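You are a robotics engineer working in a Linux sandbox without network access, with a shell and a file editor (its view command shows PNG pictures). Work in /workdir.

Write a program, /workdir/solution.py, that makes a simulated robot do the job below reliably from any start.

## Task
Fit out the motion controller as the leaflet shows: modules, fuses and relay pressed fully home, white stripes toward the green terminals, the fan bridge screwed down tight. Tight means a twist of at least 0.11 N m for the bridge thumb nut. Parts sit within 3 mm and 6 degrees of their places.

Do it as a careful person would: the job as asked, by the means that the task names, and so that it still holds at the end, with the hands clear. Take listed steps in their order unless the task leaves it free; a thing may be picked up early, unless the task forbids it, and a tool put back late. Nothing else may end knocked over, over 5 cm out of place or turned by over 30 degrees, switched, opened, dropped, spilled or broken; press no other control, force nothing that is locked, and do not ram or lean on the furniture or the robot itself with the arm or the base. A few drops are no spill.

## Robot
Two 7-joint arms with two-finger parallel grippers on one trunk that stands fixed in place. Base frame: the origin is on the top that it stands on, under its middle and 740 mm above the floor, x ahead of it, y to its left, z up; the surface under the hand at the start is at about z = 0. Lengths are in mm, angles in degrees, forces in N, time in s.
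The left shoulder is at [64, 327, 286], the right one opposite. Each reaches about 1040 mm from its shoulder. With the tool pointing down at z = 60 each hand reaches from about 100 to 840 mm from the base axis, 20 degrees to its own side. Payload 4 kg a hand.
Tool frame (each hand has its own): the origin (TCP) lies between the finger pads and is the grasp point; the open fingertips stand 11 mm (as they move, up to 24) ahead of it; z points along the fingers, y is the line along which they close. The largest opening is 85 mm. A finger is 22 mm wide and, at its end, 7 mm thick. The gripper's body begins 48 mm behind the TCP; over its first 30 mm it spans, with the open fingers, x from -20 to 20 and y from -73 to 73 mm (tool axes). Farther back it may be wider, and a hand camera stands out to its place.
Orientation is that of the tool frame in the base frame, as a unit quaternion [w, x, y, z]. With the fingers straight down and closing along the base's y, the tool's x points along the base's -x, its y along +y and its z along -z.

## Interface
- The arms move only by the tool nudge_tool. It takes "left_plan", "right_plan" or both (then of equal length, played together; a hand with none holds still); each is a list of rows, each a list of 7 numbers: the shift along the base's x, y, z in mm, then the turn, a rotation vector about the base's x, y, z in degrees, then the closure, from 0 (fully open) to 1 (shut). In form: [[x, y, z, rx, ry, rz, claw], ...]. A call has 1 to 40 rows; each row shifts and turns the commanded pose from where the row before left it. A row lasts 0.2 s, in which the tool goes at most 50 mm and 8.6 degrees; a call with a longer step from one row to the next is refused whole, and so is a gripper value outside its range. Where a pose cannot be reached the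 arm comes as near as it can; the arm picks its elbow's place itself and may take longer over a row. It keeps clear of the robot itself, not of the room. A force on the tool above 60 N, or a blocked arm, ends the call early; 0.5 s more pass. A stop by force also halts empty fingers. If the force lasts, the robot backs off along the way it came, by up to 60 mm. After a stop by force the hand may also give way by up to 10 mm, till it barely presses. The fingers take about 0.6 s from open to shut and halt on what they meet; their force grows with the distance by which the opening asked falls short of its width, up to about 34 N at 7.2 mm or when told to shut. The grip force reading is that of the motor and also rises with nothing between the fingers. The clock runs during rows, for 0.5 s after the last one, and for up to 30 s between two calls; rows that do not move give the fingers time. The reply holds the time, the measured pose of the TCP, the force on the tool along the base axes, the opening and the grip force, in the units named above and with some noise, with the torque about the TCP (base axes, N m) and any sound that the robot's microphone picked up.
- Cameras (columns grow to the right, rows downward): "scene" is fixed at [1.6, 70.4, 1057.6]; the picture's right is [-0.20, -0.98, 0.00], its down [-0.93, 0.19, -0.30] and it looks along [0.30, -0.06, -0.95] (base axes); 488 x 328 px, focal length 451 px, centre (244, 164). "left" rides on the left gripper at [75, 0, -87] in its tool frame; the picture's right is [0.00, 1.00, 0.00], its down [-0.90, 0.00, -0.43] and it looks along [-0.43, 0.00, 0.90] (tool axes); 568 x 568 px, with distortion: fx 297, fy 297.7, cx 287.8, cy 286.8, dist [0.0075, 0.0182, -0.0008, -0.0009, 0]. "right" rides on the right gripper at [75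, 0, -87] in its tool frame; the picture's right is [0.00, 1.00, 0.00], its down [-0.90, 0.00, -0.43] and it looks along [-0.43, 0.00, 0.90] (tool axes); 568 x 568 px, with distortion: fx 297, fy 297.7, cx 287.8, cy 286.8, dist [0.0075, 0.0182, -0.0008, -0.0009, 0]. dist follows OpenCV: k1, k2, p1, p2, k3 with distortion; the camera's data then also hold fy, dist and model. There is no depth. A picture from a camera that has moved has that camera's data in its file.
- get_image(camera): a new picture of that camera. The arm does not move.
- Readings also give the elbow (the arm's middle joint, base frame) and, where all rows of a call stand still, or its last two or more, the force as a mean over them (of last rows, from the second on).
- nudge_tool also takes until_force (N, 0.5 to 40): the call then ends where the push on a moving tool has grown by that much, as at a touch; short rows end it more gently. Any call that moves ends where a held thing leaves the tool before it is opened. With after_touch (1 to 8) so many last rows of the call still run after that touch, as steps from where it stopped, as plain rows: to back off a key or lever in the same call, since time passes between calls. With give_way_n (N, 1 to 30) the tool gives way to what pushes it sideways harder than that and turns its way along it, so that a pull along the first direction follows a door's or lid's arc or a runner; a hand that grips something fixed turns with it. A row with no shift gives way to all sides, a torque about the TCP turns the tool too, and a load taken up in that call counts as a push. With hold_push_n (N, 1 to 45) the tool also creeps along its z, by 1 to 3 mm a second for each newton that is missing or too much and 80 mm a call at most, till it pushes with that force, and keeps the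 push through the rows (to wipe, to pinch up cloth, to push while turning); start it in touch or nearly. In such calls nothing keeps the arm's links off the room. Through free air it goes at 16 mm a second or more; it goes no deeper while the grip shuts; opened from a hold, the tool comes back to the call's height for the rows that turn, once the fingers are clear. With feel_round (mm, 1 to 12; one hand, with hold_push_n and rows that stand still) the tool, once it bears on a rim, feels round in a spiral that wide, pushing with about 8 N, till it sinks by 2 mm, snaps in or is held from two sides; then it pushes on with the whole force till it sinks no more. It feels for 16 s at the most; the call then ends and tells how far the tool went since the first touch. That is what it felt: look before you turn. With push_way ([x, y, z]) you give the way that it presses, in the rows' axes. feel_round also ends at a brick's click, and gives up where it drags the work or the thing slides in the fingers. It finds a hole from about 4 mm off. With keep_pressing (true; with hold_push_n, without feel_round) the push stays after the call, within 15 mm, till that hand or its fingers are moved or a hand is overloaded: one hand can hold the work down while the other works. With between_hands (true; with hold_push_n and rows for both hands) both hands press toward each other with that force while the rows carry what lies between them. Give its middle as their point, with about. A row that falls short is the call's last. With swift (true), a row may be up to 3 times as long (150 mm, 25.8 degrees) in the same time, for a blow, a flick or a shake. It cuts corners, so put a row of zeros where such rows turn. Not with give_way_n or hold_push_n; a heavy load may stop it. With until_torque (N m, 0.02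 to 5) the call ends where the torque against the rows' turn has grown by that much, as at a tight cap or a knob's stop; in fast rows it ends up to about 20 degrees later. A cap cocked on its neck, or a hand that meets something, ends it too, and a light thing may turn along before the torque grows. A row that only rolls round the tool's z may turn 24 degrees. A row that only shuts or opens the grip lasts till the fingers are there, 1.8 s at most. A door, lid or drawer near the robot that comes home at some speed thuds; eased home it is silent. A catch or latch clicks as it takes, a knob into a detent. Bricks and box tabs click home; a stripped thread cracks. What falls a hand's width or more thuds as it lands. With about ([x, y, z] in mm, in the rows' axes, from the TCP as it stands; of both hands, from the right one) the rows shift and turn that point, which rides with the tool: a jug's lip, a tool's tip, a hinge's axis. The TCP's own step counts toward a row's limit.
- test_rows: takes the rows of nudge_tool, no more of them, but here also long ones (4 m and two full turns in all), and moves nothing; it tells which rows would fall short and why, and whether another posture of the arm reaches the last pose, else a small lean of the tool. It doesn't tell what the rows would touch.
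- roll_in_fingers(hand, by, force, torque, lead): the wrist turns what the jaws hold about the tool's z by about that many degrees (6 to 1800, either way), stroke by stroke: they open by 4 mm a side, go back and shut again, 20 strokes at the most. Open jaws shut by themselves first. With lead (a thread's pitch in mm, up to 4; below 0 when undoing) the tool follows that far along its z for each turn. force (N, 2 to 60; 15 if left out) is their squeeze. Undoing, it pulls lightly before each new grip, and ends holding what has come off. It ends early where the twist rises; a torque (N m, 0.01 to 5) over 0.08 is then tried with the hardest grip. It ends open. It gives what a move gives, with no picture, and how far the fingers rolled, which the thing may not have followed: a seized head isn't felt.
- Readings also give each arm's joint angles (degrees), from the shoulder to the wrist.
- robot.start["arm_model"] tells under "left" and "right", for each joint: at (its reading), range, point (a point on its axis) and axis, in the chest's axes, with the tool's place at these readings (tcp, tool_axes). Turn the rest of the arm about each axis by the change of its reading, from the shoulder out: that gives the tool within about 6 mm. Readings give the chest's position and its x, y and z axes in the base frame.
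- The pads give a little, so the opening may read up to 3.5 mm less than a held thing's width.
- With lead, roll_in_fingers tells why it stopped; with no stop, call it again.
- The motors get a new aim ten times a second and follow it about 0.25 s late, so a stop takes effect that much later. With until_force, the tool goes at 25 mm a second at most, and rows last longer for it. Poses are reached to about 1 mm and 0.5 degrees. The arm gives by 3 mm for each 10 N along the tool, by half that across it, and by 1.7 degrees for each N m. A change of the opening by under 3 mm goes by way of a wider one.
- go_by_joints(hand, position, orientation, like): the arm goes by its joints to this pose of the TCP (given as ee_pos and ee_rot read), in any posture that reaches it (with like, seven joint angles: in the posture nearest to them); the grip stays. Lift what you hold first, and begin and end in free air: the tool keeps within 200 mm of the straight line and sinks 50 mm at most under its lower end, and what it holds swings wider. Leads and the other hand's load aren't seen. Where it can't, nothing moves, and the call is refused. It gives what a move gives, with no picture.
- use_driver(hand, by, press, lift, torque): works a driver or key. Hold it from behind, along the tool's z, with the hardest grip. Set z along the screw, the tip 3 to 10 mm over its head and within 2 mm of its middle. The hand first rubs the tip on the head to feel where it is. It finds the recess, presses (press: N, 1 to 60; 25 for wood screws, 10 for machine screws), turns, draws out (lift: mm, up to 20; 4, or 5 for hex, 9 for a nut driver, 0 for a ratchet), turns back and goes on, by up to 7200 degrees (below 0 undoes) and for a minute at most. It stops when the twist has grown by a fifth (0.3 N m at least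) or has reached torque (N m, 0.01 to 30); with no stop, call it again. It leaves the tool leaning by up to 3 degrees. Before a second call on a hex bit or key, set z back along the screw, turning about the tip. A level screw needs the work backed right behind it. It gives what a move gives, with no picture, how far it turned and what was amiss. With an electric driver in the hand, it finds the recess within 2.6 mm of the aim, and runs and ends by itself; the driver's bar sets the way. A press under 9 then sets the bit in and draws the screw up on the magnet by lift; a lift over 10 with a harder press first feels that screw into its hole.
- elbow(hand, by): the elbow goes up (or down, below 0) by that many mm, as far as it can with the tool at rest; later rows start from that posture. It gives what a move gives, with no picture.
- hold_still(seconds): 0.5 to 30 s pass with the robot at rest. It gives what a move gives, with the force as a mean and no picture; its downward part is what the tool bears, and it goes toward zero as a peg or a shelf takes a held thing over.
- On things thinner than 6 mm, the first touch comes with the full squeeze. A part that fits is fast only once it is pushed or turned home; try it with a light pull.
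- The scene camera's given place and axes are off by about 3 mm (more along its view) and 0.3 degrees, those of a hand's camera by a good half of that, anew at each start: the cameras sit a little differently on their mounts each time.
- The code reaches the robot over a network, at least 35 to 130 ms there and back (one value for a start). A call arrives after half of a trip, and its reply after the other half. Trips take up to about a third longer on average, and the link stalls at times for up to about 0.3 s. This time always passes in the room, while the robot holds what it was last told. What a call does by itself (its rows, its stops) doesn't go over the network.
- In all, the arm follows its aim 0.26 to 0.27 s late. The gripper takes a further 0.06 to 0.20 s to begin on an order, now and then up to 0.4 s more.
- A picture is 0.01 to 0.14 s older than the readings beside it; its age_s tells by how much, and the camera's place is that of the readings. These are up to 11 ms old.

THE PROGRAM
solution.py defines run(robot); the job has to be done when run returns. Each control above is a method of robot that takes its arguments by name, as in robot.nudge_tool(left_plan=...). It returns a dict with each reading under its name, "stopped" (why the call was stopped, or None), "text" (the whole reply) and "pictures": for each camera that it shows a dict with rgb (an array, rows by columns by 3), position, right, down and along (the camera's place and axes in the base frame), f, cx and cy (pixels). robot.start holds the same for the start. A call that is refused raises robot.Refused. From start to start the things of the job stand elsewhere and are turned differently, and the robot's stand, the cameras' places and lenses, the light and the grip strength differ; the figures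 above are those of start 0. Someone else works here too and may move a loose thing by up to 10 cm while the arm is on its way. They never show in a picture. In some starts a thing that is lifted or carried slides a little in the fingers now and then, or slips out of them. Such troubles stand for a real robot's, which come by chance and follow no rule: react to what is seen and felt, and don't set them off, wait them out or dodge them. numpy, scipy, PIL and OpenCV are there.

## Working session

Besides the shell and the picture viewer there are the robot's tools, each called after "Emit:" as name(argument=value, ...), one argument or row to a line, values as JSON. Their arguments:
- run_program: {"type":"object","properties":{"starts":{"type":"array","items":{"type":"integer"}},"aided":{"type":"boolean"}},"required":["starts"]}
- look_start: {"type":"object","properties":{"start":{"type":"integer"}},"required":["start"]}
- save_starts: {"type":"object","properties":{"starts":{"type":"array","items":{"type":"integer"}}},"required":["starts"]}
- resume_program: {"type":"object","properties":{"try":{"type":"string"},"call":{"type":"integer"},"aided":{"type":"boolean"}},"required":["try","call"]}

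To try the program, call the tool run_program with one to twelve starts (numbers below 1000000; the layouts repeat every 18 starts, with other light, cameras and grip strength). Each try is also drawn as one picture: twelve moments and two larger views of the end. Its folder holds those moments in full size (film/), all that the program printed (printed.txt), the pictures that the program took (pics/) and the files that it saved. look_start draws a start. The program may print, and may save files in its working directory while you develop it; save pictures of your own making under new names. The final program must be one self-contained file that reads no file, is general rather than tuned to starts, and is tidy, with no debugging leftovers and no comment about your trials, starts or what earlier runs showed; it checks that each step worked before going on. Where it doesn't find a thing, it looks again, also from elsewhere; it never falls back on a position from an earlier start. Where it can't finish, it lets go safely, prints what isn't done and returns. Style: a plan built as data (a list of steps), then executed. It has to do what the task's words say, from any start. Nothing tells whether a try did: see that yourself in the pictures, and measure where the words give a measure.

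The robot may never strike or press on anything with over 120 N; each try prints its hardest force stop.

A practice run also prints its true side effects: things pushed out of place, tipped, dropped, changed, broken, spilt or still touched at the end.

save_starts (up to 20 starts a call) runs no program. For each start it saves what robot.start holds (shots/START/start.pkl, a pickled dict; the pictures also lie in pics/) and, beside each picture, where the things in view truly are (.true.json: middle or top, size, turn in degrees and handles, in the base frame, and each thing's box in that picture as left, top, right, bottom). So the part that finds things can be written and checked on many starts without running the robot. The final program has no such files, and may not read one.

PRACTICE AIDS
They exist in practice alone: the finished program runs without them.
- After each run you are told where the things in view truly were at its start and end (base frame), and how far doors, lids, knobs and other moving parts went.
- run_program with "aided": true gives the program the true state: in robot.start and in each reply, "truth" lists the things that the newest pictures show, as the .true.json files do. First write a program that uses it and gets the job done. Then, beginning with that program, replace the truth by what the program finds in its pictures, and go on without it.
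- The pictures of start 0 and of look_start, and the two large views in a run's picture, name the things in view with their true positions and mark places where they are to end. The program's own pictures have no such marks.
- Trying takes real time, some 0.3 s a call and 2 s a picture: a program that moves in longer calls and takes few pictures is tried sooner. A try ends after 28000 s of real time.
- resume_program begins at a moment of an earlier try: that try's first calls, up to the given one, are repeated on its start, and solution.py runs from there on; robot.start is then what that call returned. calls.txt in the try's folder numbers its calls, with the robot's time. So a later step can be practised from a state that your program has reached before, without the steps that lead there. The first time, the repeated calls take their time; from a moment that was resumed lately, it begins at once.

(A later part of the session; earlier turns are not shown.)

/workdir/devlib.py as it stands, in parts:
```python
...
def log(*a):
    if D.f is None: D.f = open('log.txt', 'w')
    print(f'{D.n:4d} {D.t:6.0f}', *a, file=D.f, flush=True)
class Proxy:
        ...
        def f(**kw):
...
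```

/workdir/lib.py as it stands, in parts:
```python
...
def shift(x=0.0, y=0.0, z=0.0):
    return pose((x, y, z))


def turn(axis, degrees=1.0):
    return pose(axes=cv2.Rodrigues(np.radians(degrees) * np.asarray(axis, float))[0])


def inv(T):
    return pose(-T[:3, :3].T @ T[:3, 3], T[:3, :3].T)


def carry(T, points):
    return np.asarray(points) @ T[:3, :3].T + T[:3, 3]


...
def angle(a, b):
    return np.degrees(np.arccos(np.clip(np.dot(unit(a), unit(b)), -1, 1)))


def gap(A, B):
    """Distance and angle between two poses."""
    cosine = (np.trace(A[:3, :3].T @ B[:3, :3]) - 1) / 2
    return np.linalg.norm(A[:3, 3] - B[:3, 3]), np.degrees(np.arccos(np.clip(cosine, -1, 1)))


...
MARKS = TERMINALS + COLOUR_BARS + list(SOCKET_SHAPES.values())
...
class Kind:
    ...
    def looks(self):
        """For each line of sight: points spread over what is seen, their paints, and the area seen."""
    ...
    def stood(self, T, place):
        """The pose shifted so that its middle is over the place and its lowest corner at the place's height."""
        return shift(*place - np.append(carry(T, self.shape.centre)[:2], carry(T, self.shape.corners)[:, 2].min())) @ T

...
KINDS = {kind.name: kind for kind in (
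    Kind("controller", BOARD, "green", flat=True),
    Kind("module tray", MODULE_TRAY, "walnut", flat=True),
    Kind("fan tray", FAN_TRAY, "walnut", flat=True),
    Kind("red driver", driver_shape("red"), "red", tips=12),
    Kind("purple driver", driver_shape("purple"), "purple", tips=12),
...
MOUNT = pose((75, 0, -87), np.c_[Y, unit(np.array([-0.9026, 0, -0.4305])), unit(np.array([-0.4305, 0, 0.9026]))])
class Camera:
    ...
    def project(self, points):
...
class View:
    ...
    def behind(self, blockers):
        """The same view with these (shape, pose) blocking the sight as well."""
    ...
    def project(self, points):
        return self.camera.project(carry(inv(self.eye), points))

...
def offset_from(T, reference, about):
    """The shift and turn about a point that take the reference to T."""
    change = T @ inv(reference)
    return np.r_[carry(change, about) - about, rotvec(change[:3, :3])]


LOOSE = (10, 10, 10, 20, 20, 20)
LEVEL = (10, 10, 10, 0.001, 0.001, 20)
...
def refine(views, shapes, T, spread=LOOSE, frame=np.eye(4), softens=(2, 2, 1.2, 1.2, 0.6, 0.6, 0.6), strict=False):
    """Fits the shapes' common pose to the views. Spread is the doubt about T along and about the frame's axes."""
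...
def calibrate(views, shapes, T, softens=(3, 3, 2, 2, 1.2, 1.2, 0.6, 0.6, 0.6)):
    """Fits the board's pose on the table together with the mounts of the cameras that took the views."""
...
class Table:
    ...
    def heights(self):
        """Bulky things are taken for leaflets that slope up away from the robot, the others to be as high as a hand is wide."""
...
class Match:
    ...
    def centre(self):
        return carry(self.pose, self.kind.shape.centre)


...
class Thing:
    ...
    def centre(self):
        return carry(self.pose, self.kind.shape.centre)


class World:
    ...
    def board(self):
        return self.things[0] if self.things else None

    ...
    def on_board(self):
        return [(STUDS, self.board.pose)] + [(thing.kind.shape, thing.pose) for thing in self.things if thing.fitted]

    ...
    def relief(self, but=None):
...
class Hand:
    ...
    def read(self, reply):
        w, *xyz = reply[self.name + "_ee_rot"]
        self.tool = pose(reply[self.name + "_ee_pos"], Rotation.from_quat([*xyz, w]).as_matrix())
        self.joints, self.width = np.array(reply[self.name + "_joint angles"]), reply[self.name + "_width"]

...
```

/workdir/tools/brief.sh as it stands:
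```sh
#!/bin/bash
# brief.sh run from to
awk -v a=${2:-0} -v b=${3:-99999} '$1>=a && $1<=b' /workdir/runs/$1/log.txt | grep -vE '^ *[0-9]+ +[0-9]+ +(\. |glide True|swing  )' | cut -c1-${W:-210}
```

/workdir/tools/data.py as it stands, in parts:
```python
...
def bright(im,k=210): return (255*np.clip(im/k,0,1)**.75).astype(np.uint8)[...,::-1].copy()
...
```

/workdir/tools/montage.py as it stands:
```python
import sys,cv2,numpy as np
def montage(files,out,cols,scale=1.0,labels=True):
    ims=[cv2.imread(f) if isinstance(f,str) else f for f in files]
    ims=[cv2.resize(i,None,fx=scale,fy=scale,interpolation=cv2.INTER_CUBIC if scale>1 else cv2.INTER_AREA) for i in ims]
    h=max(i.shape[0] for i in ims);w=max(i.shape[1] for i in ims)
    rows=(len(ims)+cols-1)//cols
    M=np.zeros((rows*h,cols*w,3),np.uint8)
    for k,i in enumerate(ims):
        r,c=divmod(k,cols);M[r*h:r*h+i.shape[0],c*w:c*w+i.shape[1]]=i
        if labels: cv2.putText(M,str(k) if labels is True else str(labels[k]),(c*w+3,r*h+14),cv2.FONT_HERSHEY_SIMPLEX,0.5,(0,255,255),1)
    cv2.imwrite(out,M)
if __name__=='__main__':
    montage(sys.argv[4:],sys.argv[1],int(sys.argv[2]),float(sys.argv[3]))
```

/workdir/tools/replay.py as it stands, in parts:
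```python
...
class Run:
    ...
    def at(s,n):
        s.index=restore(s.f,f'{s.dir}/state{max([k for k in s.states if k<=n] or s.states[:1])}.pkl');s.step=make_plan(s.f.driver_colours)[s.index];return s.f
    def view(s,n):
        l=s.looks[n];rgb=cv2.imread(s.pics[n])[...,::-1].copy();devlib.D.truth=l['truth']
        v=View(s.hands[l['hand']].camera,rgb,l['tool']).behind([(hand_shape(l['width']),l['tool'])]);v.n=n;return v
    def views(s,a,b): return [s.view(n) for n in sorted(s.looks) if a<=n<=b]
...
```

View /workdir/tmp/m.png

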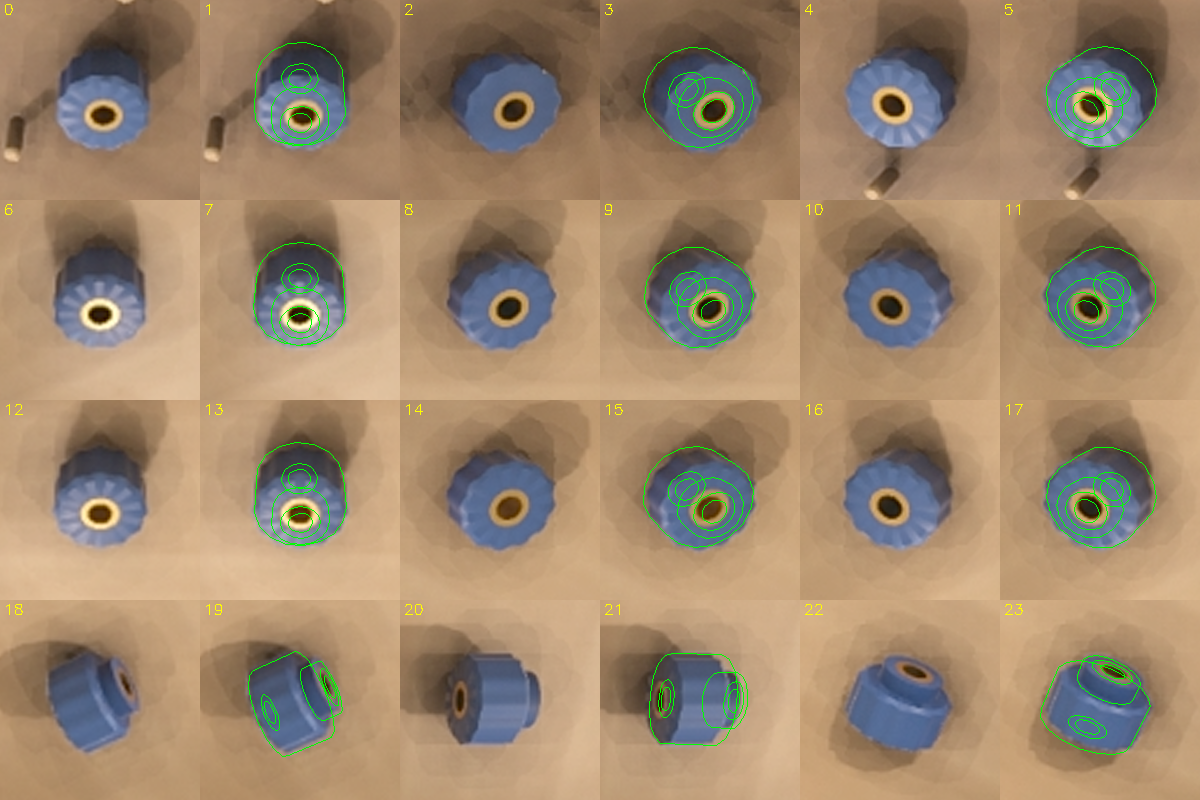

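```bash
cd /workdir && cat tmp/t35.py; tools/brief.sh 017_start33 | W=900 cut -c1-900; grep survey runs/017_start33/log.txt
```

```text
import sys;sys.path.insert(0,'tools')
from replay import *
import devlib
ims=[];labs=[]
def relocate(run,n,verbose,half=30):
    r=Run(run);f=r.at(n);ks=[k for k in sorted(r.looks) if k<=n][-3:];vs=[r.view(k) for k in ks];t=f.choose(r.step);k=t.kind
    L=[l for l in open(r.dir+'/log.txt') if ' locate ' in l and int(l.split()[0])==n]
    om=devlib.mismatches;first=[1]
    def mm(views,shape,poses):
        x=om(views,shape,poses)
        if verbose and first and first.pop():
            ev=evidence_round(views,k,carry(poses[np.argmin(x)],shape.centre),f.world.shapes(t),3)
            for T,e in zip(poses,x): m=judge(ev,k,T);print('   ',versus(k,T).split(' true')[0],'%.2f'%e,'q%.2f s%.0f a%.2f'%(m.quality,m.score,agreement(views,shape,T)))
        return x
    devlib.mismatches=mm;print('believed',t.centre)
    ok=f.relocate(vs,t);devlib.mismatches=om;print(run,n,ok,versus(t.kind,t.pose),'q%.1f a%.2f'%(D.q,D.a))
    for v in vs: ims.append(outline(v,t.kind.shape,t.pose,half=t.kind.shape.radius*1.7));labs.append(f'{run[4:]} {n}')
for a in sys.argv[2:]:
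    run,n=a.split(':');relocate(run,int(n),int(sys.argv[1]))
montage(ims,'tmp/m.png',6,1,labs)
  88    163 survey 81s ['red', 'purple', 'red', 'purple', 'purple'] [('controller', [331.0, -253.0]), ('module tray', [340.0, -9.0]), ('fan bridge', [256.0, -452.0]), ('fan tray', [369.0, -484.0]), ('processor'
  88    163 ===== red driver (axis 1 socket) 195 MB real 715 cpu 82
 100    206 locate red driver q2.3 a0.00 [ 452.  -203.8   11.1] T0 yaw136 | err [0.  0.2 0.1] true T0 yaw136.0 3s
 100    206 leg left to [396. 195.   0.] c2+1 tilts 0,0 w1-18 o23.4 grasp [ 0.   0.  24.9] 10103s
  88    163 survey 81s ['red', 'purple', 'red', 'purple', 'purple'] [('controller', [331.0, -253.0]), ('module tray', [340.0, -9.0]), ('fan bridge', [256.0, -452.0]), ('fan tray', [369.0, -484.0]), ('processor', [205.0, 22.0]), ('relay', [169.0, -37.0]), ('radio', [480.0, -5.0]), ('purple driver', [447.0, -74.0]), ('purple driver', [203.0, -347.0]), ('purple driver', [445.0, 89.0]), ('thumb nut', [201.0, -203.0]), ('thumb nut', [190.0, -266.0]), ('blue fuse', [228.0, -88.0]), ('red driver', [451.0, -204.0]), ('red driver', [218.0, 118.0]), ('yellow fuse', [194.0, -119.0]), ('spacer', [371.0, -614.0]), ('spacer', [300.0, -563.0])] [0.4, 0.4]
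```

View /workdir/shots/15/pics/000_scene.png

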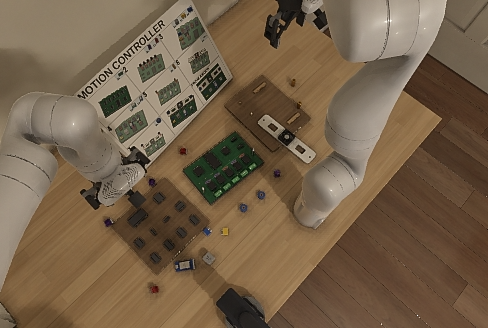

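```bash
cd /workdir && cat > tmp/t45.py <<'E'
import sys;sys.path.insert(0,'/workdir/tools')
from replay import *
r=Run('017_start33');f=r.at(88)
H=f.world.relief().heights[::-1,::-1];im=cv2.applyColorMap(np.uint8(np.clip(np.sqrt(H/450),0,1)*255),cv2.COLORMAP_JET)
im=cv2.resize(im[150:950,150:1550],None,fx=.8,fy=.8,interpolation=cv2.INTER_AREA)
vs=r.views(0,60)
ims=[cv2.resize(v.rgb[...,::-1],(280,280)) for v in vs[6:10]]
cv2.imwrite('tmp/m.png',np.vstack([im,np.hstack(ims)]))
print(f.world.board.pose)
E
OMP_NUM_THREADS=1 python tmp/t45.py; OMP_NUM_THREADS=1 python - <<'E'
import sys;sys.argv=['x','1','017_start30:936'];
src=open('/workdir/tmp/t35.py').read().replace("montage(ims,'tmp/m.png',6,1,labs)","")
exec(src)
E
```

```text
[[   0.11   -0.99   -0.    331.38]
 [   0.99    0.11    0.   -253.15]
 [  -0.     -0.      1.      0.43]
 [   0.      0.      0.      1.  ]]
believed [ 418.01 -540.44    8.05]
    [ 416.81 -536.03    5.76] T0 yaw-3 | err [-1.19 -0.03 -2.24] 1.00 q1.84 s826 a0.75
    [ 416.75 -535.17    8.08] T179 yaw-178 | err [-1.25  0.83  0.08] 1.09 q1.87 s804 a0.53
    [ 416.8  -535.13    7.99] T179 yaw-179 | err [-1.2   0.87 -0.01] 1.10 q1.90 s817 a0.53
    [ 416.82 -535.31    8.21] T177 yaw47 | err [-1.18  0.69  0.21] 1.10 q1.74 s756 a0.51
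    [ 417.41 -534.07    8.05] T0 yaw1 | err [-0.59  1.93  0.05] 1.50 q1.39 s624 a0.52
    [ 417.25 -536.13   10.07] T47 yaw-177 | err [-0.75 -0.13  2.07] 1.80 q1.45 s581 a0.26
    [ 414.91 -533.88   10.07] T47 yaw55 | err [-3.09  2.12  2.07] 1.97 q1.29 s551 a0.30
    [ 418.26 -535.77   10.07] T47 yaw-114 | err [0.26 0.23 2.07] 1.79 q1.45 s564 a0.22
    [ 415.16 -537.32   10.07] T47 yaw142 | err [-2.84 -1.32  2.07] 1.88 q1.34 s551 a0.22
    [ 416.81 -537.13    8.05] T0 yaw-1 | err [-1.19 -1.13  0.05] 1.54 q1.49 s665 a0.47
017_start30 936 True [ 416.56 -535.23    8.08] T179 yaw-179 | err [-1.44  0.77  0.08] true T0 yaw30.0 q1.9 a0.00
```

View /workdir/tmp/m.png

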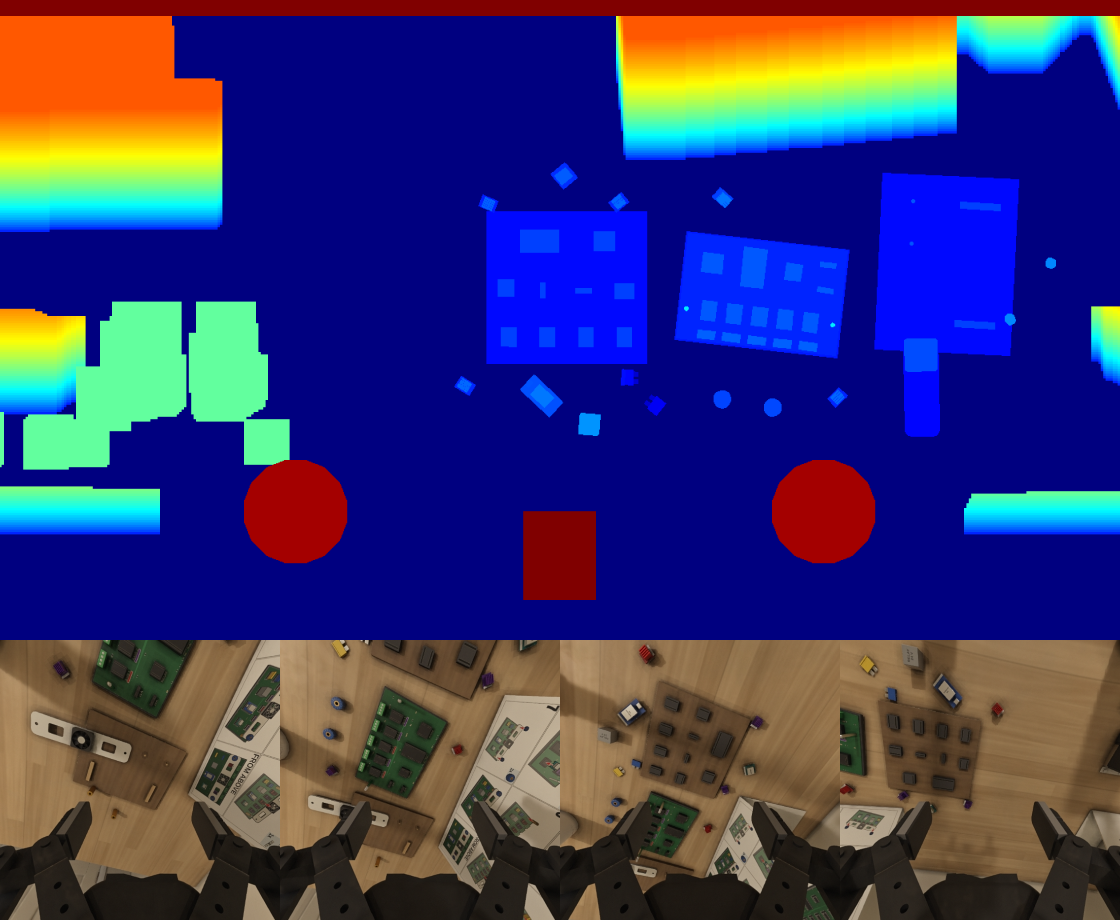

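```bash
cd /workdir && cat > tmp/t46.py <<'E'
import sys,re;sys.path.insert(0,'/workdir/tools')
from replay import *
for name in sys.argv[1:]:
    r=Run(name);out={'left':[],'right':[]}
    for l in open(r.dir+'/log.txt'):
        m=re.match(r'\s*(\d+)\s+\d+ locate (\w+ \w+|\w+) q\S+ a\S+ \[([^\]]*)\] T(\d+) yaw(-?\d+) \| err \[([^\]]*)\] true T0 yaw(\S+)',l)
        if not m or m[2] not in('red driver','purple driver','thumb nut','radio','spacer'): continue
        n=int(m[1]);ks=[k for k in sorted(r.looks) if k<=n][-3:];f=r.at(n-1);k=KINDS[m[2]]
        c=np.array(m[3].split(),float)-np.array(m[6].split(),float)
        T=k.stood(turn(Z,float(m[7])),np.r_[c[:2],0]);T=shift(z=8*(c[2]-k.shape.centre[2]>5))@T
        vs=[r.view(q) for q in ks];T1=refine(vs,[k.shape],T,LEVEL,softens=(1.5,1.2,1,.8,.6,.6),strict=True)
        out[r.looks[ks[0]]['hand']].append((T1-T)[2,3])
    print(name,*[f'{h} {np.array(v)}' for h,v in out.items()],'mounts',*[offset_from(h.camera.mount,MOUNT,MOUNT[:3,3]).round(2).tolist() for h in f.hands],flush=True)
E
export OMP_NUM_THREADS=1; python tmp/t46.py 017_start{19,20,21,22,23,25} > tmp/o1 & python tmp/t46.py 017_start{27,29,30,34,35} > tmp/o2; wait; cat tmp/o1 tmp/o2
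```

```text
017_start19 left [ 0.13 -0.54  0.2   0.22 -0.04 -0.13 -0.04 -0.23] right [ 0.04 -0.15 -0.71 -0.62] mounts [0.94, -0.93, 1.05, -0.04, 0.45, 0.34] [0.39, 0.97, -0.76, 0.0, 0.0, 0.42]
017_start20 left [-0.02  0.17  0.24  0.14  0.49] right [ 0.11  0.05  0.1   0.06 -0.2   0.15] mounts [-0.23, -0.57, 2.41, -0.19, -0.09, -0.01] [-1.92, 0.41, -1.19, -0.19, 0.11, 0.03]
017_start21 left [-0.09  0.04  0.52  0.25  0.24  0.1 ] right [-0.22 -0.06 -0.35 -0.56  0.06] mounts [-1.15, -0.19, 0.78, 0.03, 0.1, 0.11] [-0.47, -1.68, -1.48, 0.2, 0.04, 0.18]
017_start22 left [ 0.12 -0.05  0.39 -0.03 -0.34 -0.03 -0.38] right [ 0.68  0.47  0.11 -0.14] mounts [-1.34, -0.06, -0.25, -0.0, 0.07, -0.11] [-1.95, 0.63, 0.54, 0.08, 0.05, -0.08]
017_start23 left [-0.28 -0.21  0.17 -0.02 -0.03  0.26  0.14 -0.71 -0.6 ] right [-0.35 -0.31 -0.25 -0.77 -0.38] mounts [-1.48, 0.83, 1.68, 0.01, 0.04, -0.13] [1.31, 0.04, -4.03, -0.26, 0.17, 0.1]
017_start25 left [-0.11 -0.2   0.42  0.36 -0.12  0.72  0.31 -0.06  0.18 -0.01  0.14  0.12 -0.32] right [0.22] mounts [-0.78, 0.63, -2.83, -0.0, 0.18, -0.05] [-1.36, -0.77, 1.94, 0.1, -0.04, -0.06]
017_start27 left [ 0.21  0.13  0.12  0.01 -0.39] right [ 0.35  0.22  0.35  0.3  -0.23  0.1  -0.16] mounts [0.94, 1.4, -1.05, 0.04, -0.18, 0.02] [1.03, -0.57, -3.26, 0.06, 0.03, 0.07]
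017_start29 left [ 0.18  0.82  3.42  0.04  0.28  0.16  0.18  0.05  0.46  0.05  2.61 -0.03 -0.36  0.12] right [] mounts [0.34, -2.13, 0.38, 0.02, 0.16, 0.21] [-0.17, 0.1, -2.2, 0.06, 0.07, 0.01]
017_start30 left [-0.35 -0.08 -0.04 -0.07 -0.78] right [-1.82 -0.94  0.41 -2.29 -2.48 -2.03 -2.93 -2.92 -2.42 -2.55 -2.45 -2.49] mounts [0.87, 1.16, 0.52, 0.12, -0.1, -0.03] [2.5, -0.69, 1.19, 0.09, -0.33, 0.34]
017_start34 left [-0.36 -0.27  0.07 -0.26 -0.33 -0.16 -0.14 -0.07 -0.83 -0.72 -0.88] right [-0.34 -0.38] mounts [-0.9, -0.33, -1.5, -0.47, -0.02, -0.01] [-0.42, -0.1, 1.22, 0.03, -0.03, 0.04]
017_start35 left [-0.08 -0.21 -0.36 -0.65 -0.11 -0.05  0.22  0.1  -0.3   0.01 -0.05  2.57 -0.18 -0.49] right [ 0.1  -0.32 -0.57] mounts [-1.73, 0.69, 2.12, -0.01, -0.02, -0.21] [1.77, 0.49, 0.77, 0.1, -0.03, 0.09]
```

```bash
cd /workdir && cat > tmp/t47.py <<'E'
import sys,re;sys.path.insert(0,'/workdir/tools')
from replay import *
r=Run('017_start30');f=r.at(0);ks=[k for k in sorted(r.looks) if k<=r.states[0]][-8:]
B=f.world.board.pose;ims=[]
vs=[r.view(k).behind(f.world.on_board()) for k in ks]
for k,v in zip(ks,vs):
    L=inv(B)@v.tool;T=refine([v],MARKS,B,LOOSE,softens=(2,1.2,.6,.6))
    print(k,r.looks[k]['hand'],L[:3,3],f'yaw {np.degrees(np.arctan2(L[1,0],L[0,0])):.0f} tilt {angle(L[:3,2],-Z):.0f}',offset_from(T,B,B[:3,3]).round(2).tolist())
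    im=bright(v.rgb*v.camera.gain*255,230)
    for s in MARKS:
        for _,o,b,t in s.solids[:1]: cv2.polylines(im,[np.int32(v.project(carry(B,[(*q,t) for q in o]))*16)],True,(0,0,255),1,cv2.LINE_AA,4)
    ims.append(im[60:460])
montage(ims[:4],'tmp/m.png',2,1.2)
for rep in range(3):
    B=calibrate(vs,MARKS,B);print(B[:3,3].round(2).tolist(),*[offset_from(h.camera.mount,MOUNT,MOUNT[:3,3]).round(2).tolist() for h in f.hands])
import json
print(r.f.hands[1].camera.focal,r.f.hands[1].camera.middle,r.f.hands[1].camera.distortion)
E
OMP_NUM_THREADS=1 python tmp/t47.py
```

```text
60 right [ 74.56  15.07 101.83] yaw -170 tilt 25 [-1.39, -0.49, -2.09, -0.3, 0.33, 0.14]
64 right [  2.69 -14.   130.83] yaw 100 tilt 10 [-1.78, -0.35, -1.74, -0.25, 0.77, -0.15]
68 right [-44.42   1.75 122.63] yaw -0 tilt 5 [-1.26, 0.85, -1.74, -0.25, 0.06, 0.02]
70 right [ -5.33   7.39 131.73] yaw -50 tilt 15 [0.09, 1.54, -1.59, 0.46, -0.4, -0.02]
77 left [-75.14  15.22 101.53] yaw -10 tilt 25 [-1.09, -0.04, -0.28, -0.06, -0.11, 0.1]
81 left [ -2.51 -13.81 129.93] yaw 80 tilt 10 [-1.11, 0.22, -0.05, 0.13, -0.61, 0.02]
83 left [ 43.58   2.14 122.33] yaw -180 tilt 5 [-1.42, -0.52, -0.14, -0.29, -0.34, 0.01]
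87 left [ -1.13   8.49 131.23] yaw -90 tilt 15 [-1.05, -0.53, 0.43, -0.17, -0.59, 0.01]
[337.95, -100.01, -0.18] [0.87, 1.07, -0.12, 0.0, 0.02, -0.0] [2.6, -0.62, -2.33, 0.12, 0.09, 0.25]
[337.88, -100.0, -0.13] [0.9, 1.0, -0.09, -0.02, 0.02, -0.01] [2.8, -0.51, -2.36, 0.14, 0.04, 0.26]
[337.88, -100.0, -0.13] [0.89, 0.99, -0.09, -0.02, 0.02, -0.01] [2.81, -0.5, -2.36, 0.15, 0.04, 0.26]
[297.  297.7] [287.8 286.8] [ 0.01  0.02 -0.   -0.    0.  ]
```

View /workdir/tmp/m.png

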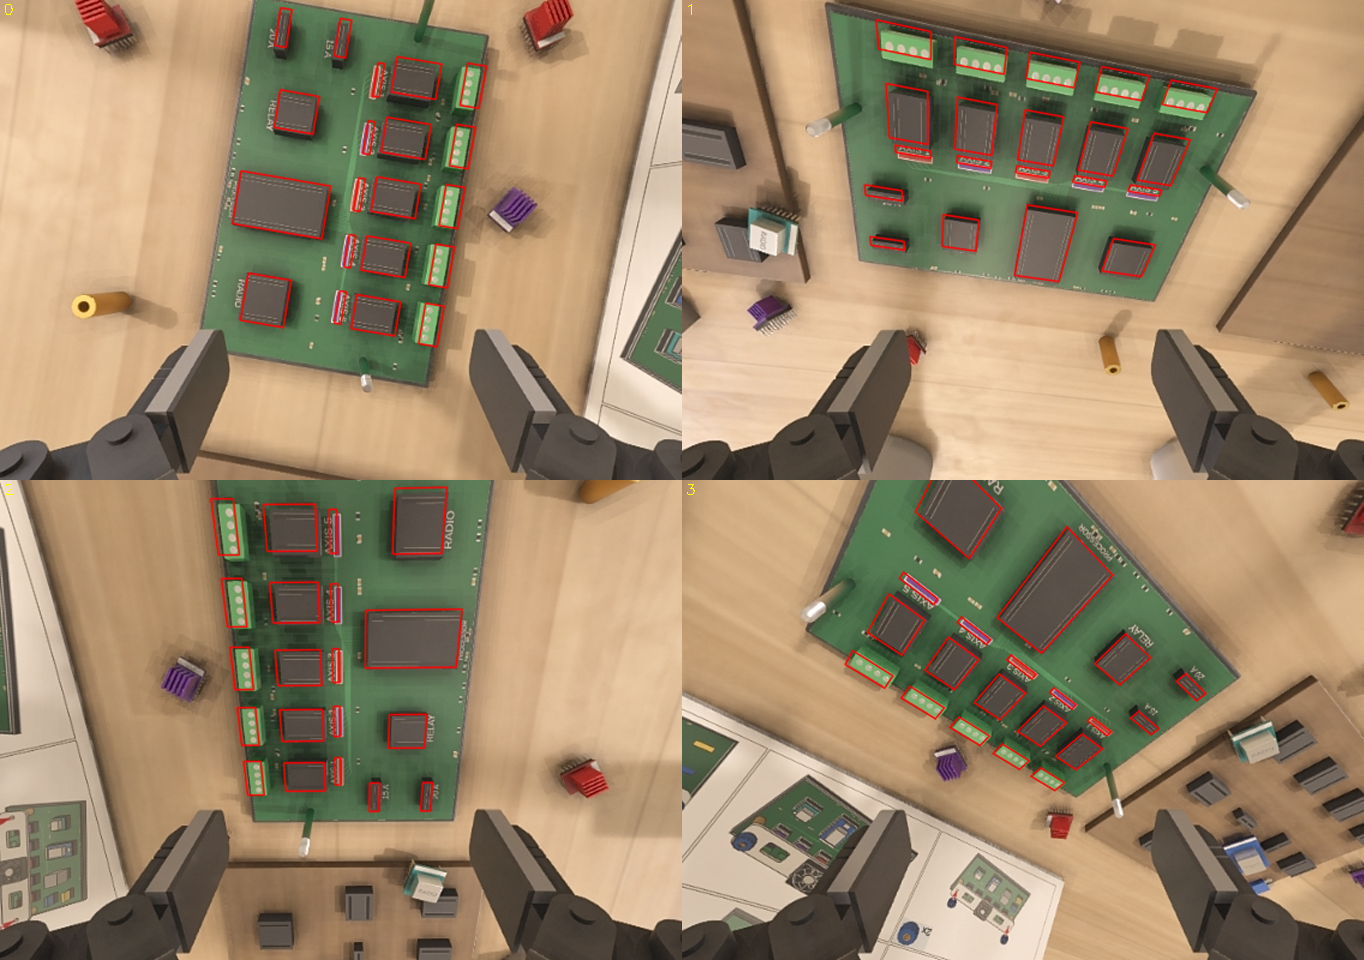

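```bash
cd /workdir && cat > tmp/t48.py <<'E'
import sys,re,time;sys.path.insert(0,'/workdir/tools')
from replay import *
for name in sys.argv[1:]:
    r=Run(name);f=r.at(0);ks=[k for k in sorted(r.looks) if k<=r.states[0]][-8:]
    B=f.world.board.pose;vs=[r.view(k).behind(f.world.on_board()) for k in ks];out=[]
    for rep in range(2):
        M=[h.camera.mount.copy() for h in f.hands];B0=B;t0=time.time()
        B=calibrate(vs,MARKS,B,(2,1.2,1.2,.6,.6));out.append(f'B {gap(B,B0)[0]:.2f} z{B[2,3]:.2f} '+' '.join('%.2f/%.2f'%gap(h.camera.mount,m) for h,m in zip(f.hands,M)))
    print(name,*out,f'{time.time()-t0:.0f}s',sep=' | ',flush=True)
E
export OMP_NUM_THREADS=1; python tmp/t48.py 017_start{19,20,21,22,23,25} > tmp/o1 & python tmp/t48.py 017_start{27,29,30,33,34,35} > tmp/o2; wait; cat tmp/o1 tmp/o2; cat tmp/t24.py
```

```text
017_start19 | B 0.51 z-0.06 1.44/0.33 0.39/0.25 | B 0.10 z0.03 0.44/0.12 0.11/0.10 | 4s
017_start20 | B 0.04 z0.05 0.11/0.04 0.12/0.05 | B 0.00 z0.05 0.03/0.01 0.01/0.00 | 4s
017_start21 | B 0.11 z-0.15 0.19/0.07 0.23/0.09 | B 0.01 z-0.16 0.02/0.01 0.03/0.01 | 4s
017_start22 | B 0.04 z-0.02 0.09/0.05 0.08/0.04 | B 0.00 z-0.02 0.01/0.00 0.03/0.01 | 4s
017_start23 | B 0.37 z-0.12 0.27/0.07 1.29/0.26 | B 0.03 z-0.09 0.03/0.02 0.14/0.03 | 4s
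017_start25 | B 0.15 z0.18 0.19/0.06 0.28/0.08 | B 0.01 z0.18 0.04/0.01 0.02/0.00 | 4s
017_start27 | B 0.06 z0.15 0.38/0.10 0.14/0.05 | B 0.00 z0.15 0.05/0.01 0.01/0.00 | 4s
017_start29 | B 0.17 z0.15 0.39/0.13 0.35/0.14 | B 0.01 z0.15 0.03/0.01 0.02/0.01 | 4s
017_start30 | B 1.33 z-0.66 0.61/0.27 2.82/0.58 | B 0.63 z-0.17 0.54/0.20 1.36/0.22 | 4s
017_start33 | B 0.04 z0.42 0.11/0.06 0.11/0.05 | B 0.01 z0.42 0.03/0.01 0.02/0.01 | 4s
017_start34 | B 0.10 z-0.07 0.70/0.17 0.10/0.05 | B 0.00 z-0.06 0.06/0.02 0.01/0.01 | 5s
017_start35 | B 0.04 z-0.05 0.10/0.02 0.10/0.03 | B 0.00 z-0.05 0.01/0.00 0.00/0.00 | 4s
import sys,time;sys.path.insert(0,'tools')
from data import *
import data,lib
N={'red driver module':'red driver','purple driver module':'purple driver','processor module':'processor','radio module':'radio','brass spacer':'spacer','bridge thumb nut':'thumb nut','motion controller':'controller'}
class R: pass
for s in map(int,sys.argv[1:]):
    D=load(s);cams,V=views(D);r=R();r.start=pickle.load(open(f'shots/{s}/start.pkl','rb'));f=Fitter(r);truth=D['truth'];del D
    V=[v for v in V if v.tag in('survey','board')]
    f.overview=lambda h:[v for v in V if v.tag=='survey' and v.hand==h.name]
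    f.board_views=lambda h:[v.behind(f.world.on_board()) for v in V if v.tag=='board' and v.hand==h.name]
    t0=time.time();f.survey(parts_for);out=[]
    B=pickle.load(open('/workdir/tmp/cal.pkl','rb'))[s][0]
    ex=pickle.load(open(f'tmp/exact{s}.pkl','rb'))
    for th in f.world.things:
        d=min([np.linalg.norm(th.centre-t['centre']) for t in truth if N.get(t['name'],t['name'])==th.kind.name] or [-1])
        if th.kind.flat: out.append(f"{th.kind.name[0]}{np.round(gap([T for n,T in ex if n==th.kind.name][0],th.pose),1)}")
        elif d>6: out.append(f'{th.kind.name} d{d:.0f}')
    rs=[]
    for bar in COLOUR_BARS:
        total=np.zeros(3)
        for v in V:
            k=Sketch(v,bar,f.world.board.pose)
            if v.tag=='board' and k.window: k.colour();total+=(k.cover*k.free[...,None]).sum((0,1))*(k.paints==PAINT_NAMES.index('purple'))@k.colours
        rs.append(total[0]/total[2])
    print(s,round(time.time()-t0),len(f.world.things),''.join(c[0] for c in f.driver_colours),np.array(rs),' '.join(out),flush=True)
```

```bash
cd /workdir && W=200 tools/brief.sh 017_start21 | awk '/===== processor/{p=1} p' | grep -v 'release\|seen proc' | head -50; W=200 tools/brief.sh 017_start21 | awk '/===== red driver \(axis 3/{p=1} p' | head -40
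```

```text
1042   1957 ===== processor (processor socket) 263 MB real 4447 cpu 511
1054   1972 locate processor q2.3 a0.00 [220.9  65.3  12.8] T21 yaw142 | err [-0.1  0.3 -0.2] true T21 yaw142.0 7s
1054   1972 leg left to [282. 291.   0.] c51+3 tilts 1,20 w46-53 o58.4 grasp [-5.8  0.  25.3] 7s
1066   2005 FAIL in glide : it slipped out of the fingers
1068   2008 FAIL in advance : it slipped out of the fingers
1068   2008 ===== processor (processor socket) 263 MB real 4539 cpu 529
1081   2027 locate processor q2.0 a0.00 [277.  259.7   9.5] T180 yaw-24 | err [-0.   0.7 -0.5] true T180 yaw-24.0 6s
1081   2027 leg right to [282. 291.  19.] c7+1 tilts 0,0 w1-33 o38.7 grasp [-0.   0.1 -5.1] 49s
1100   2086 ===== processor (processor socket) 264 MB real 4714 cpu 587
1112   2106 locate processor q1.7 a0.00 [284.  293.4   9.5] T180 yaw150 | err [-0.   0.4 -0.5] true T180 yaw-30.0 5s
1112   2106 leg right to [285. 291.  19.] c4+1 tilts 0,0 w1-28 o33.4 grasp [ 0.   0.1 -5.5] 43s
1128   2158 ===== processor (processor socket) 264 MB real 4862 cpu 639
1140   2178 locate processor q1.9 a0.00 [284.7 290.5   9.5] T180 yaw-30 | err [-0.3 -0.5 -0.5] true T180 yaw-30.0 4s
1140   2178 leg right to [285. 291.  19.] c4+1 tilts 0,0 w1-28 o33.4 grasp [ 0.   0.1 -5.5] 42s
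1156   2230 ===== processor (processor socket) 264 MB real 5018 cpu 688
1168   2249 locate processor q1.8 a0.00 [285.5 290.6   9.5] T180 yaw150 | err [ 0.5 -0.4 -0.5] true T180 yaw-30.0 4s
1168   2249 leg right to [288. 291.  19.] c4+1 tilts 0,0 w1-28 o33.6 grasp [ 0.   0.1 -5.5] 44s
1184   2302 ===== processor (processor socket) 264 MB real 5165 cpu 739
1196   2322 locate processor q1.9 a0.00 [288.1 290.4   9.5] T180 yaw150 | err [ 0.1  0.4 -0.5] true T180 yaw-30.0 5s
1196   2322 leg right to [288. 291.  19.] c3+0 tilts 0,0 w1-28 o33.4 grasp [ 0.   0.1 -5.5] 46s
1212   2374 ===== processor (processor socket) 264 MB real 5310 cpu 794
1224   2394 locate processor q1.9 a0.00 [287.6 290.5   9.5] T180 yaw150 | err [ 0.6  0.5 -0.5] true T180 yaw-30.0 4s
1224   2394 leg right to [288. 291.  19.] c3+1 tilts 0,0 w1-28 o33.4 grasp [ 0.   0.1 -5.5] 48s
1240   2446 ===== processor (processor socket) 264 MB real 5457 cpu 850
1252   2466 locate processor q1.8 a0.00 [288.4 290.9   9.5] T180 yaw-30 | err [ 0.4 -0.1 -0.5] true T180 yaw-30.0 4s
1252   2466 leg right to [291. 291.  19.] c3+0 tilts 0,0 w1-28 o33.4 grasp [ 0.   0.1 -5.5] 45s
1268   2519 ===== processor (processor socket) 264 MB real 5607 cpu 903
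1280   2538 locate processor q1.8 a0.00 [291.5 290.6   9.5] T180 yaw150 | err [ 0.5 -0.4 -0.5] true T180 yaw-30.0 5s
1280   2538 leg right to [294. 291.  19.] c2+0 tilts 0,0 w1-28 o33.3 grasp [ 0.   0.1 -5.5] 47s
1296   2590 ===== processor (processor socket) 264 MB real 5766 cpu 959
1307   2610 locate processor q2.0 a0.00 [293.6 290.6   9.5] T180 yaw-30 | err [ 0.6 -0.4 -0.5] true T180 yaw-30.0 4s
1307   2610 leg right to [294. 291.  19.] c2+0 tilts 0,0 w1-28 o33.4 grasp [ 0.   0.1 -5.5] 41s
1323   2662 ===== processor (processor socket) 264 MB real 5916 cpu 1007
1334   2681 locate processor q1.9 a0.00 [293.5 290.9   9.5] T180 yaw150 | err [ 0.5 -0.1 -0.5] true T180 yaw-30.0 5s
1334   2681 leg right to [294. 291.  19.] c2+0 tilts 0,0 w1-28 o33.4 grasp [ 0.   0.1 -5.5] 45s
1350   2734 ===== processor (processor socket) 264 MB real 6073 cpu 1060
1361   2753 locate processor q2.0 a0.00 [293.4 290.6   9.5] T180 yaw-30 | err [ 0.4 -0.4 -0.5] true T180 yaw-30.0 4s
1361   2753 leg right to [294. 291.  19.] c2+0 tilts 0,0 w1-28 o33.4 grasp [ 0.   0.1 -5.5] 46s
1377   2806 ===== processor (processor socket) 264 MB real 6233 cpu 1114
1388   2825 locate processor q2.0 a0.00 [294.2 290.9   9.5] T180 yaw-30 | err [ 0.2 -0.1 -0.5] true T180 yaw-30.0 5s
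1388   2825 leg right to [294. 291.  19.] c2+0 tilts 0,0 w1-28 o33.5 grasp [ 0.   0.1 -5.5] 49s
1404   2877 ===== processor (processor socket) 264 MB real 6404 cpu 1171
1416   2896 locate processor q1.9 a0.00 [292.8 290.2   9.5] T180 yaw-31 | err [-0.2  0.2 -0.5] true T180 yaw-30.0 4s
1416   2896 leg right to [294. 291.  19.] c2+0 tilts 0,0 w1-28 o33.8 grasp [ 0.   0.1 -5.5] 38s
 264    492 ===== red driver (axis 3 socket) 207 MB real 1374 cpu 144
 274    507 locate red driver q1.9 a0.00 [487.   56.6  11.1] T180 yaw49 | err [ 0.  -0.4  0.1] true T180 yaw49.0 3s
 274    507 leg left to [ 190.5 -141.    13. ] c201+6 tilts 40,32 w11-18 o23.1 grasp [ -0.  -13.5  -5.1] 11s
 278    527 seen red driver [ 0.4  0.6 -0.  -0.   0.   0.5] q1.9 a0.00
 288    543 release [ 0.5 -2.1 -1.5]
 290    546 ===== red driver (axis 3 socket) 238 MB real 1487 cpu 161
 304    564 locate red driver q1.8 a0.00 [ 179.6 -140.4    9.6] T108 yaw-90 | err [-0.4  0.6 -0.4] true T109 yaw90.0 3s
 304    564 leg left to [ 181.1 -139.     1.9] c109+75 tilts 58,38 w11-18 o23.1 grasp [ 0.  17.7 22. ] 3s
 304    564 glide False False [ 28.  151.5] [ -88.9  -42.2 -138.4   97.4  -54.2   63.6  124.5]
 304    564 glide False True [ 28.  151.5] [ -88.9  -42.2 -138.4   97.4  -54.2   63.6  124.5]
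 304    564 REFUSED go_by_joints it found no way there; nothing moved [ 150.5 -152.1  130. ] [ -65.3  -43.4 -132.5   93.1  -23.7   55.2    6.4] from [ -88.9  -42.2 -138.4   97.4  -54.2   63.6  124.5]
 305    578 detour [ -74.   -44.3 -137.2   91.4  -15.8   56.2    1.8] 0s
 305    578 REFUSED go_by_joints it found no way there; nothing moved [ 163.6 -140.4  113. ] [ -36.4  -72.5 -114.8   96.4   -4.7   47.8  -97. ] from [ -74.   -44.3 -137.2   91.4  -15.8   56.2    1.8]
 305    578 REFUSED go_by_joints it found no way there; nothing moved [ 163.6 -140.4  113. ] [ -39.7  -67.  -123.7   96.4    8.3   48.1 -108.3] from [ -74.   -44.3 -137.2   91.4  -15.8   56.2    1.8]
 305    578 REFUSED go_by_joints it found no way there; nothing moved [ 163.6 -140.4  113. ] [ -44.   -62.1 -133.4   96.4   20.8   50.2 -119.1] from [ -74.   -44.3 -137.2   91.4  -15.8   56.2    1.8]
 305    578 REFUSED go_by_joints it found no way there; nothing moved [ 163.6 -140.4  113. ] [ -49.5  -58.  -143.9   96.4   32.1   54.  -128.6] from [ -74.   -44.3 -137.2   91.4  -15.8   56.2    1.8]
 305    578 glide False False [30.5 79.8] [ -74.   -44.3 -137.2   91.4  -15.8   56.2    1.8]
 305    578 glide False True [30.5 79.8] [ -74.   -44.3 -137.2   91.4  -15.8   56.2    1.8]
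 305    578 REFUSED go_by_joints it found no way there; nothing moved [ 196.1 -101.7  126.6] [ -53.3  -51.3 -124.4   98.8   -7.6   51.1  -43.2] from [ -74.   -44.3 -137.2   91.4  -15.8   56.2    1.8]
 305    578 REFUSED go_by_joints it found no way there; nothing moved [ 175.1 -131.1  145.8] [ -57.4  -44.6 -128.9   95.8   -9.5   52.3  -47.6] from [ -74.   -44.3 -137.2   91.4  -15.8   56.2    1.8]
 305    578 REFUSED go_by_joints it found no way there; nothing moved [ 197.  -120.9  136.7] [ -64.2  -43.6 -138.6   94.9    1.3   53.2  -61. ] from [ -74.   -44.3 -137.2   91.4  -15.8   56.2    1.8]
 305    578 REFUSED go_by_joints it found no way there; nothing moved [214.8 -93.3 155.2] [ -54.3  -45.7 -121.9  101.5   -7.9   49.3  -52.3] from [ -74.   -44.3 -137.2   91.4  -15.8   56.2    1.8]
 305    578 REFUSED go_by_joints it found no way there; nothing moved [ 121.4 -159.7  120.3] [ -58.9  -44.7 -141.1   93.1   -2.1   50.7  -43.9] from [ -74.   -44.3 -137.2   91.4  -15.8   56.2    1.8]
 305    578 REFUSED go_by_joints it found no way there; nothing moved [281.8 -93.4  91.6] [ -75.9  -49.4 -136.8   95.    -7.    49.2  -44.9] from [ -74.   -44.3 -137.2   91.4  -15.8   56.2    1.8]
 306    583 detour [ -82.4  -47.3 -138.1   89.8    3.8   48.1  -53.2] 0s
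 306    583 REFUSED go_by_joints it found no way there; nothing moved [ 163.6 -140.4  113. ] [ -36.4  -72.5 -114.8   96.4   -4.7   47.8  -97. ] from [ -82.4  -47.3 -138.1   89.8    3.8   48.1  -53.2]
 306    583 REFUSED go_by_joints it found no way there; nothing moved [ 163.6 -140.4  113. ] [ -39.7  -67.  -123.7   96.4    8.3   48.1 -108.3] from [ -82.4  -47.3 -138.1   89.8    3.8   48.1  -53.2]
 306    583 REFUSED go_by_joints it found no way there; nothing moved [ 163.6 -140.4  113. ] [ -44.   -62.1 -133.4   96.4   20.8   50.2 -119.1] from [ -82.4  -47.3 -138.1   89.8    3.8   48.1  -53.2]
 306    583 REFUSED go_by_joints it found no way there; nothing moved [ 163.6 -140.4  113. ] [ -49.5  -58.  -143.9   96.4   32.1   54.  -128.6] from [ -82.4  -47.3 -138.1   89.8    3.8   48.1  -53.2]
 307    583 short short: row 2, 3, 4, 5 (row 2: the arm would meet the robot's body; short by 22.0 mm and 4.0 degrees; another posture of the arm reaches the last pose)
 307    583 glide False False [180.7  35.3] [ -82.4  -47.3 -138.1   89.8    3.8   48.1  -53.2]
 307    583 glide False True [180.7  35.3] [ -82.4  -47.3 -138.1   89.8    3.8   48.1  -53.2]
 307    583 REFUSED go_by_joints it found no way there; nothing moved [ 189.6 -162.4  119.7] [ -53.5  -57.  -132.4   90.4    8.5   51.7  -87. ] from [ -82.4  -47.3 -138.1   89.8    3.8   48.1  -53.2]
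 307    583 REFUSED go_by_joints it found no way there; nothing moved [ 241.2 -115.8  108.4] [ -53.8  -64.2 -129.2   93.5   11.7   52.4  -88.8] from [ -82.4  -47.3 -138.1   89.8    3.8   48.1  -53.2]
 307    583 REFUSED go_by_joints it found no way there; nothing moved [340.2 -21.  124.5] [ -65.1  -59.6 -125.5  102.4    9.7   46.6  -84.8] from [ -82.4  -47.3 -138.1   89.8    3.8   48.1  -53.2]
 307    583 REFUSED go_by_joints it found no way there; nothing moved [271.2 -72.4 127.1] [ -64.1  -48.8 -134.   101.2   10.3   47.6  -83.5] from [ -82.4  -47.3 -138.1   89.8    3.8   48.1  -53.2]
 307    583 REFUSED go_by_joints it found no way there; nothing moved [343.3 -90.3 144.7] [ -69.3  -55.2 -124.1   92.6   -0.7   50.2  -71.6] from [ -82.4  -47.3 -138.1   89.8    3.8   48.1  -53.2]
 307    583 REFUSED go_by_joints it found no way there; nothing moved [234.3 -95.9 169.2] [ -58.2  -47.9 -125.9   94.7    0.4   57.2  -67.5] from [ -82.4  -47.3 -138.1   89.8    3.8   48.1  -53.2]
 308    586 detour [ -79.3  -44.1 -134.    83.6    7.9   51.2  -81.4] 0s
 308    586 FAIL in advance : the arm found no way there
```

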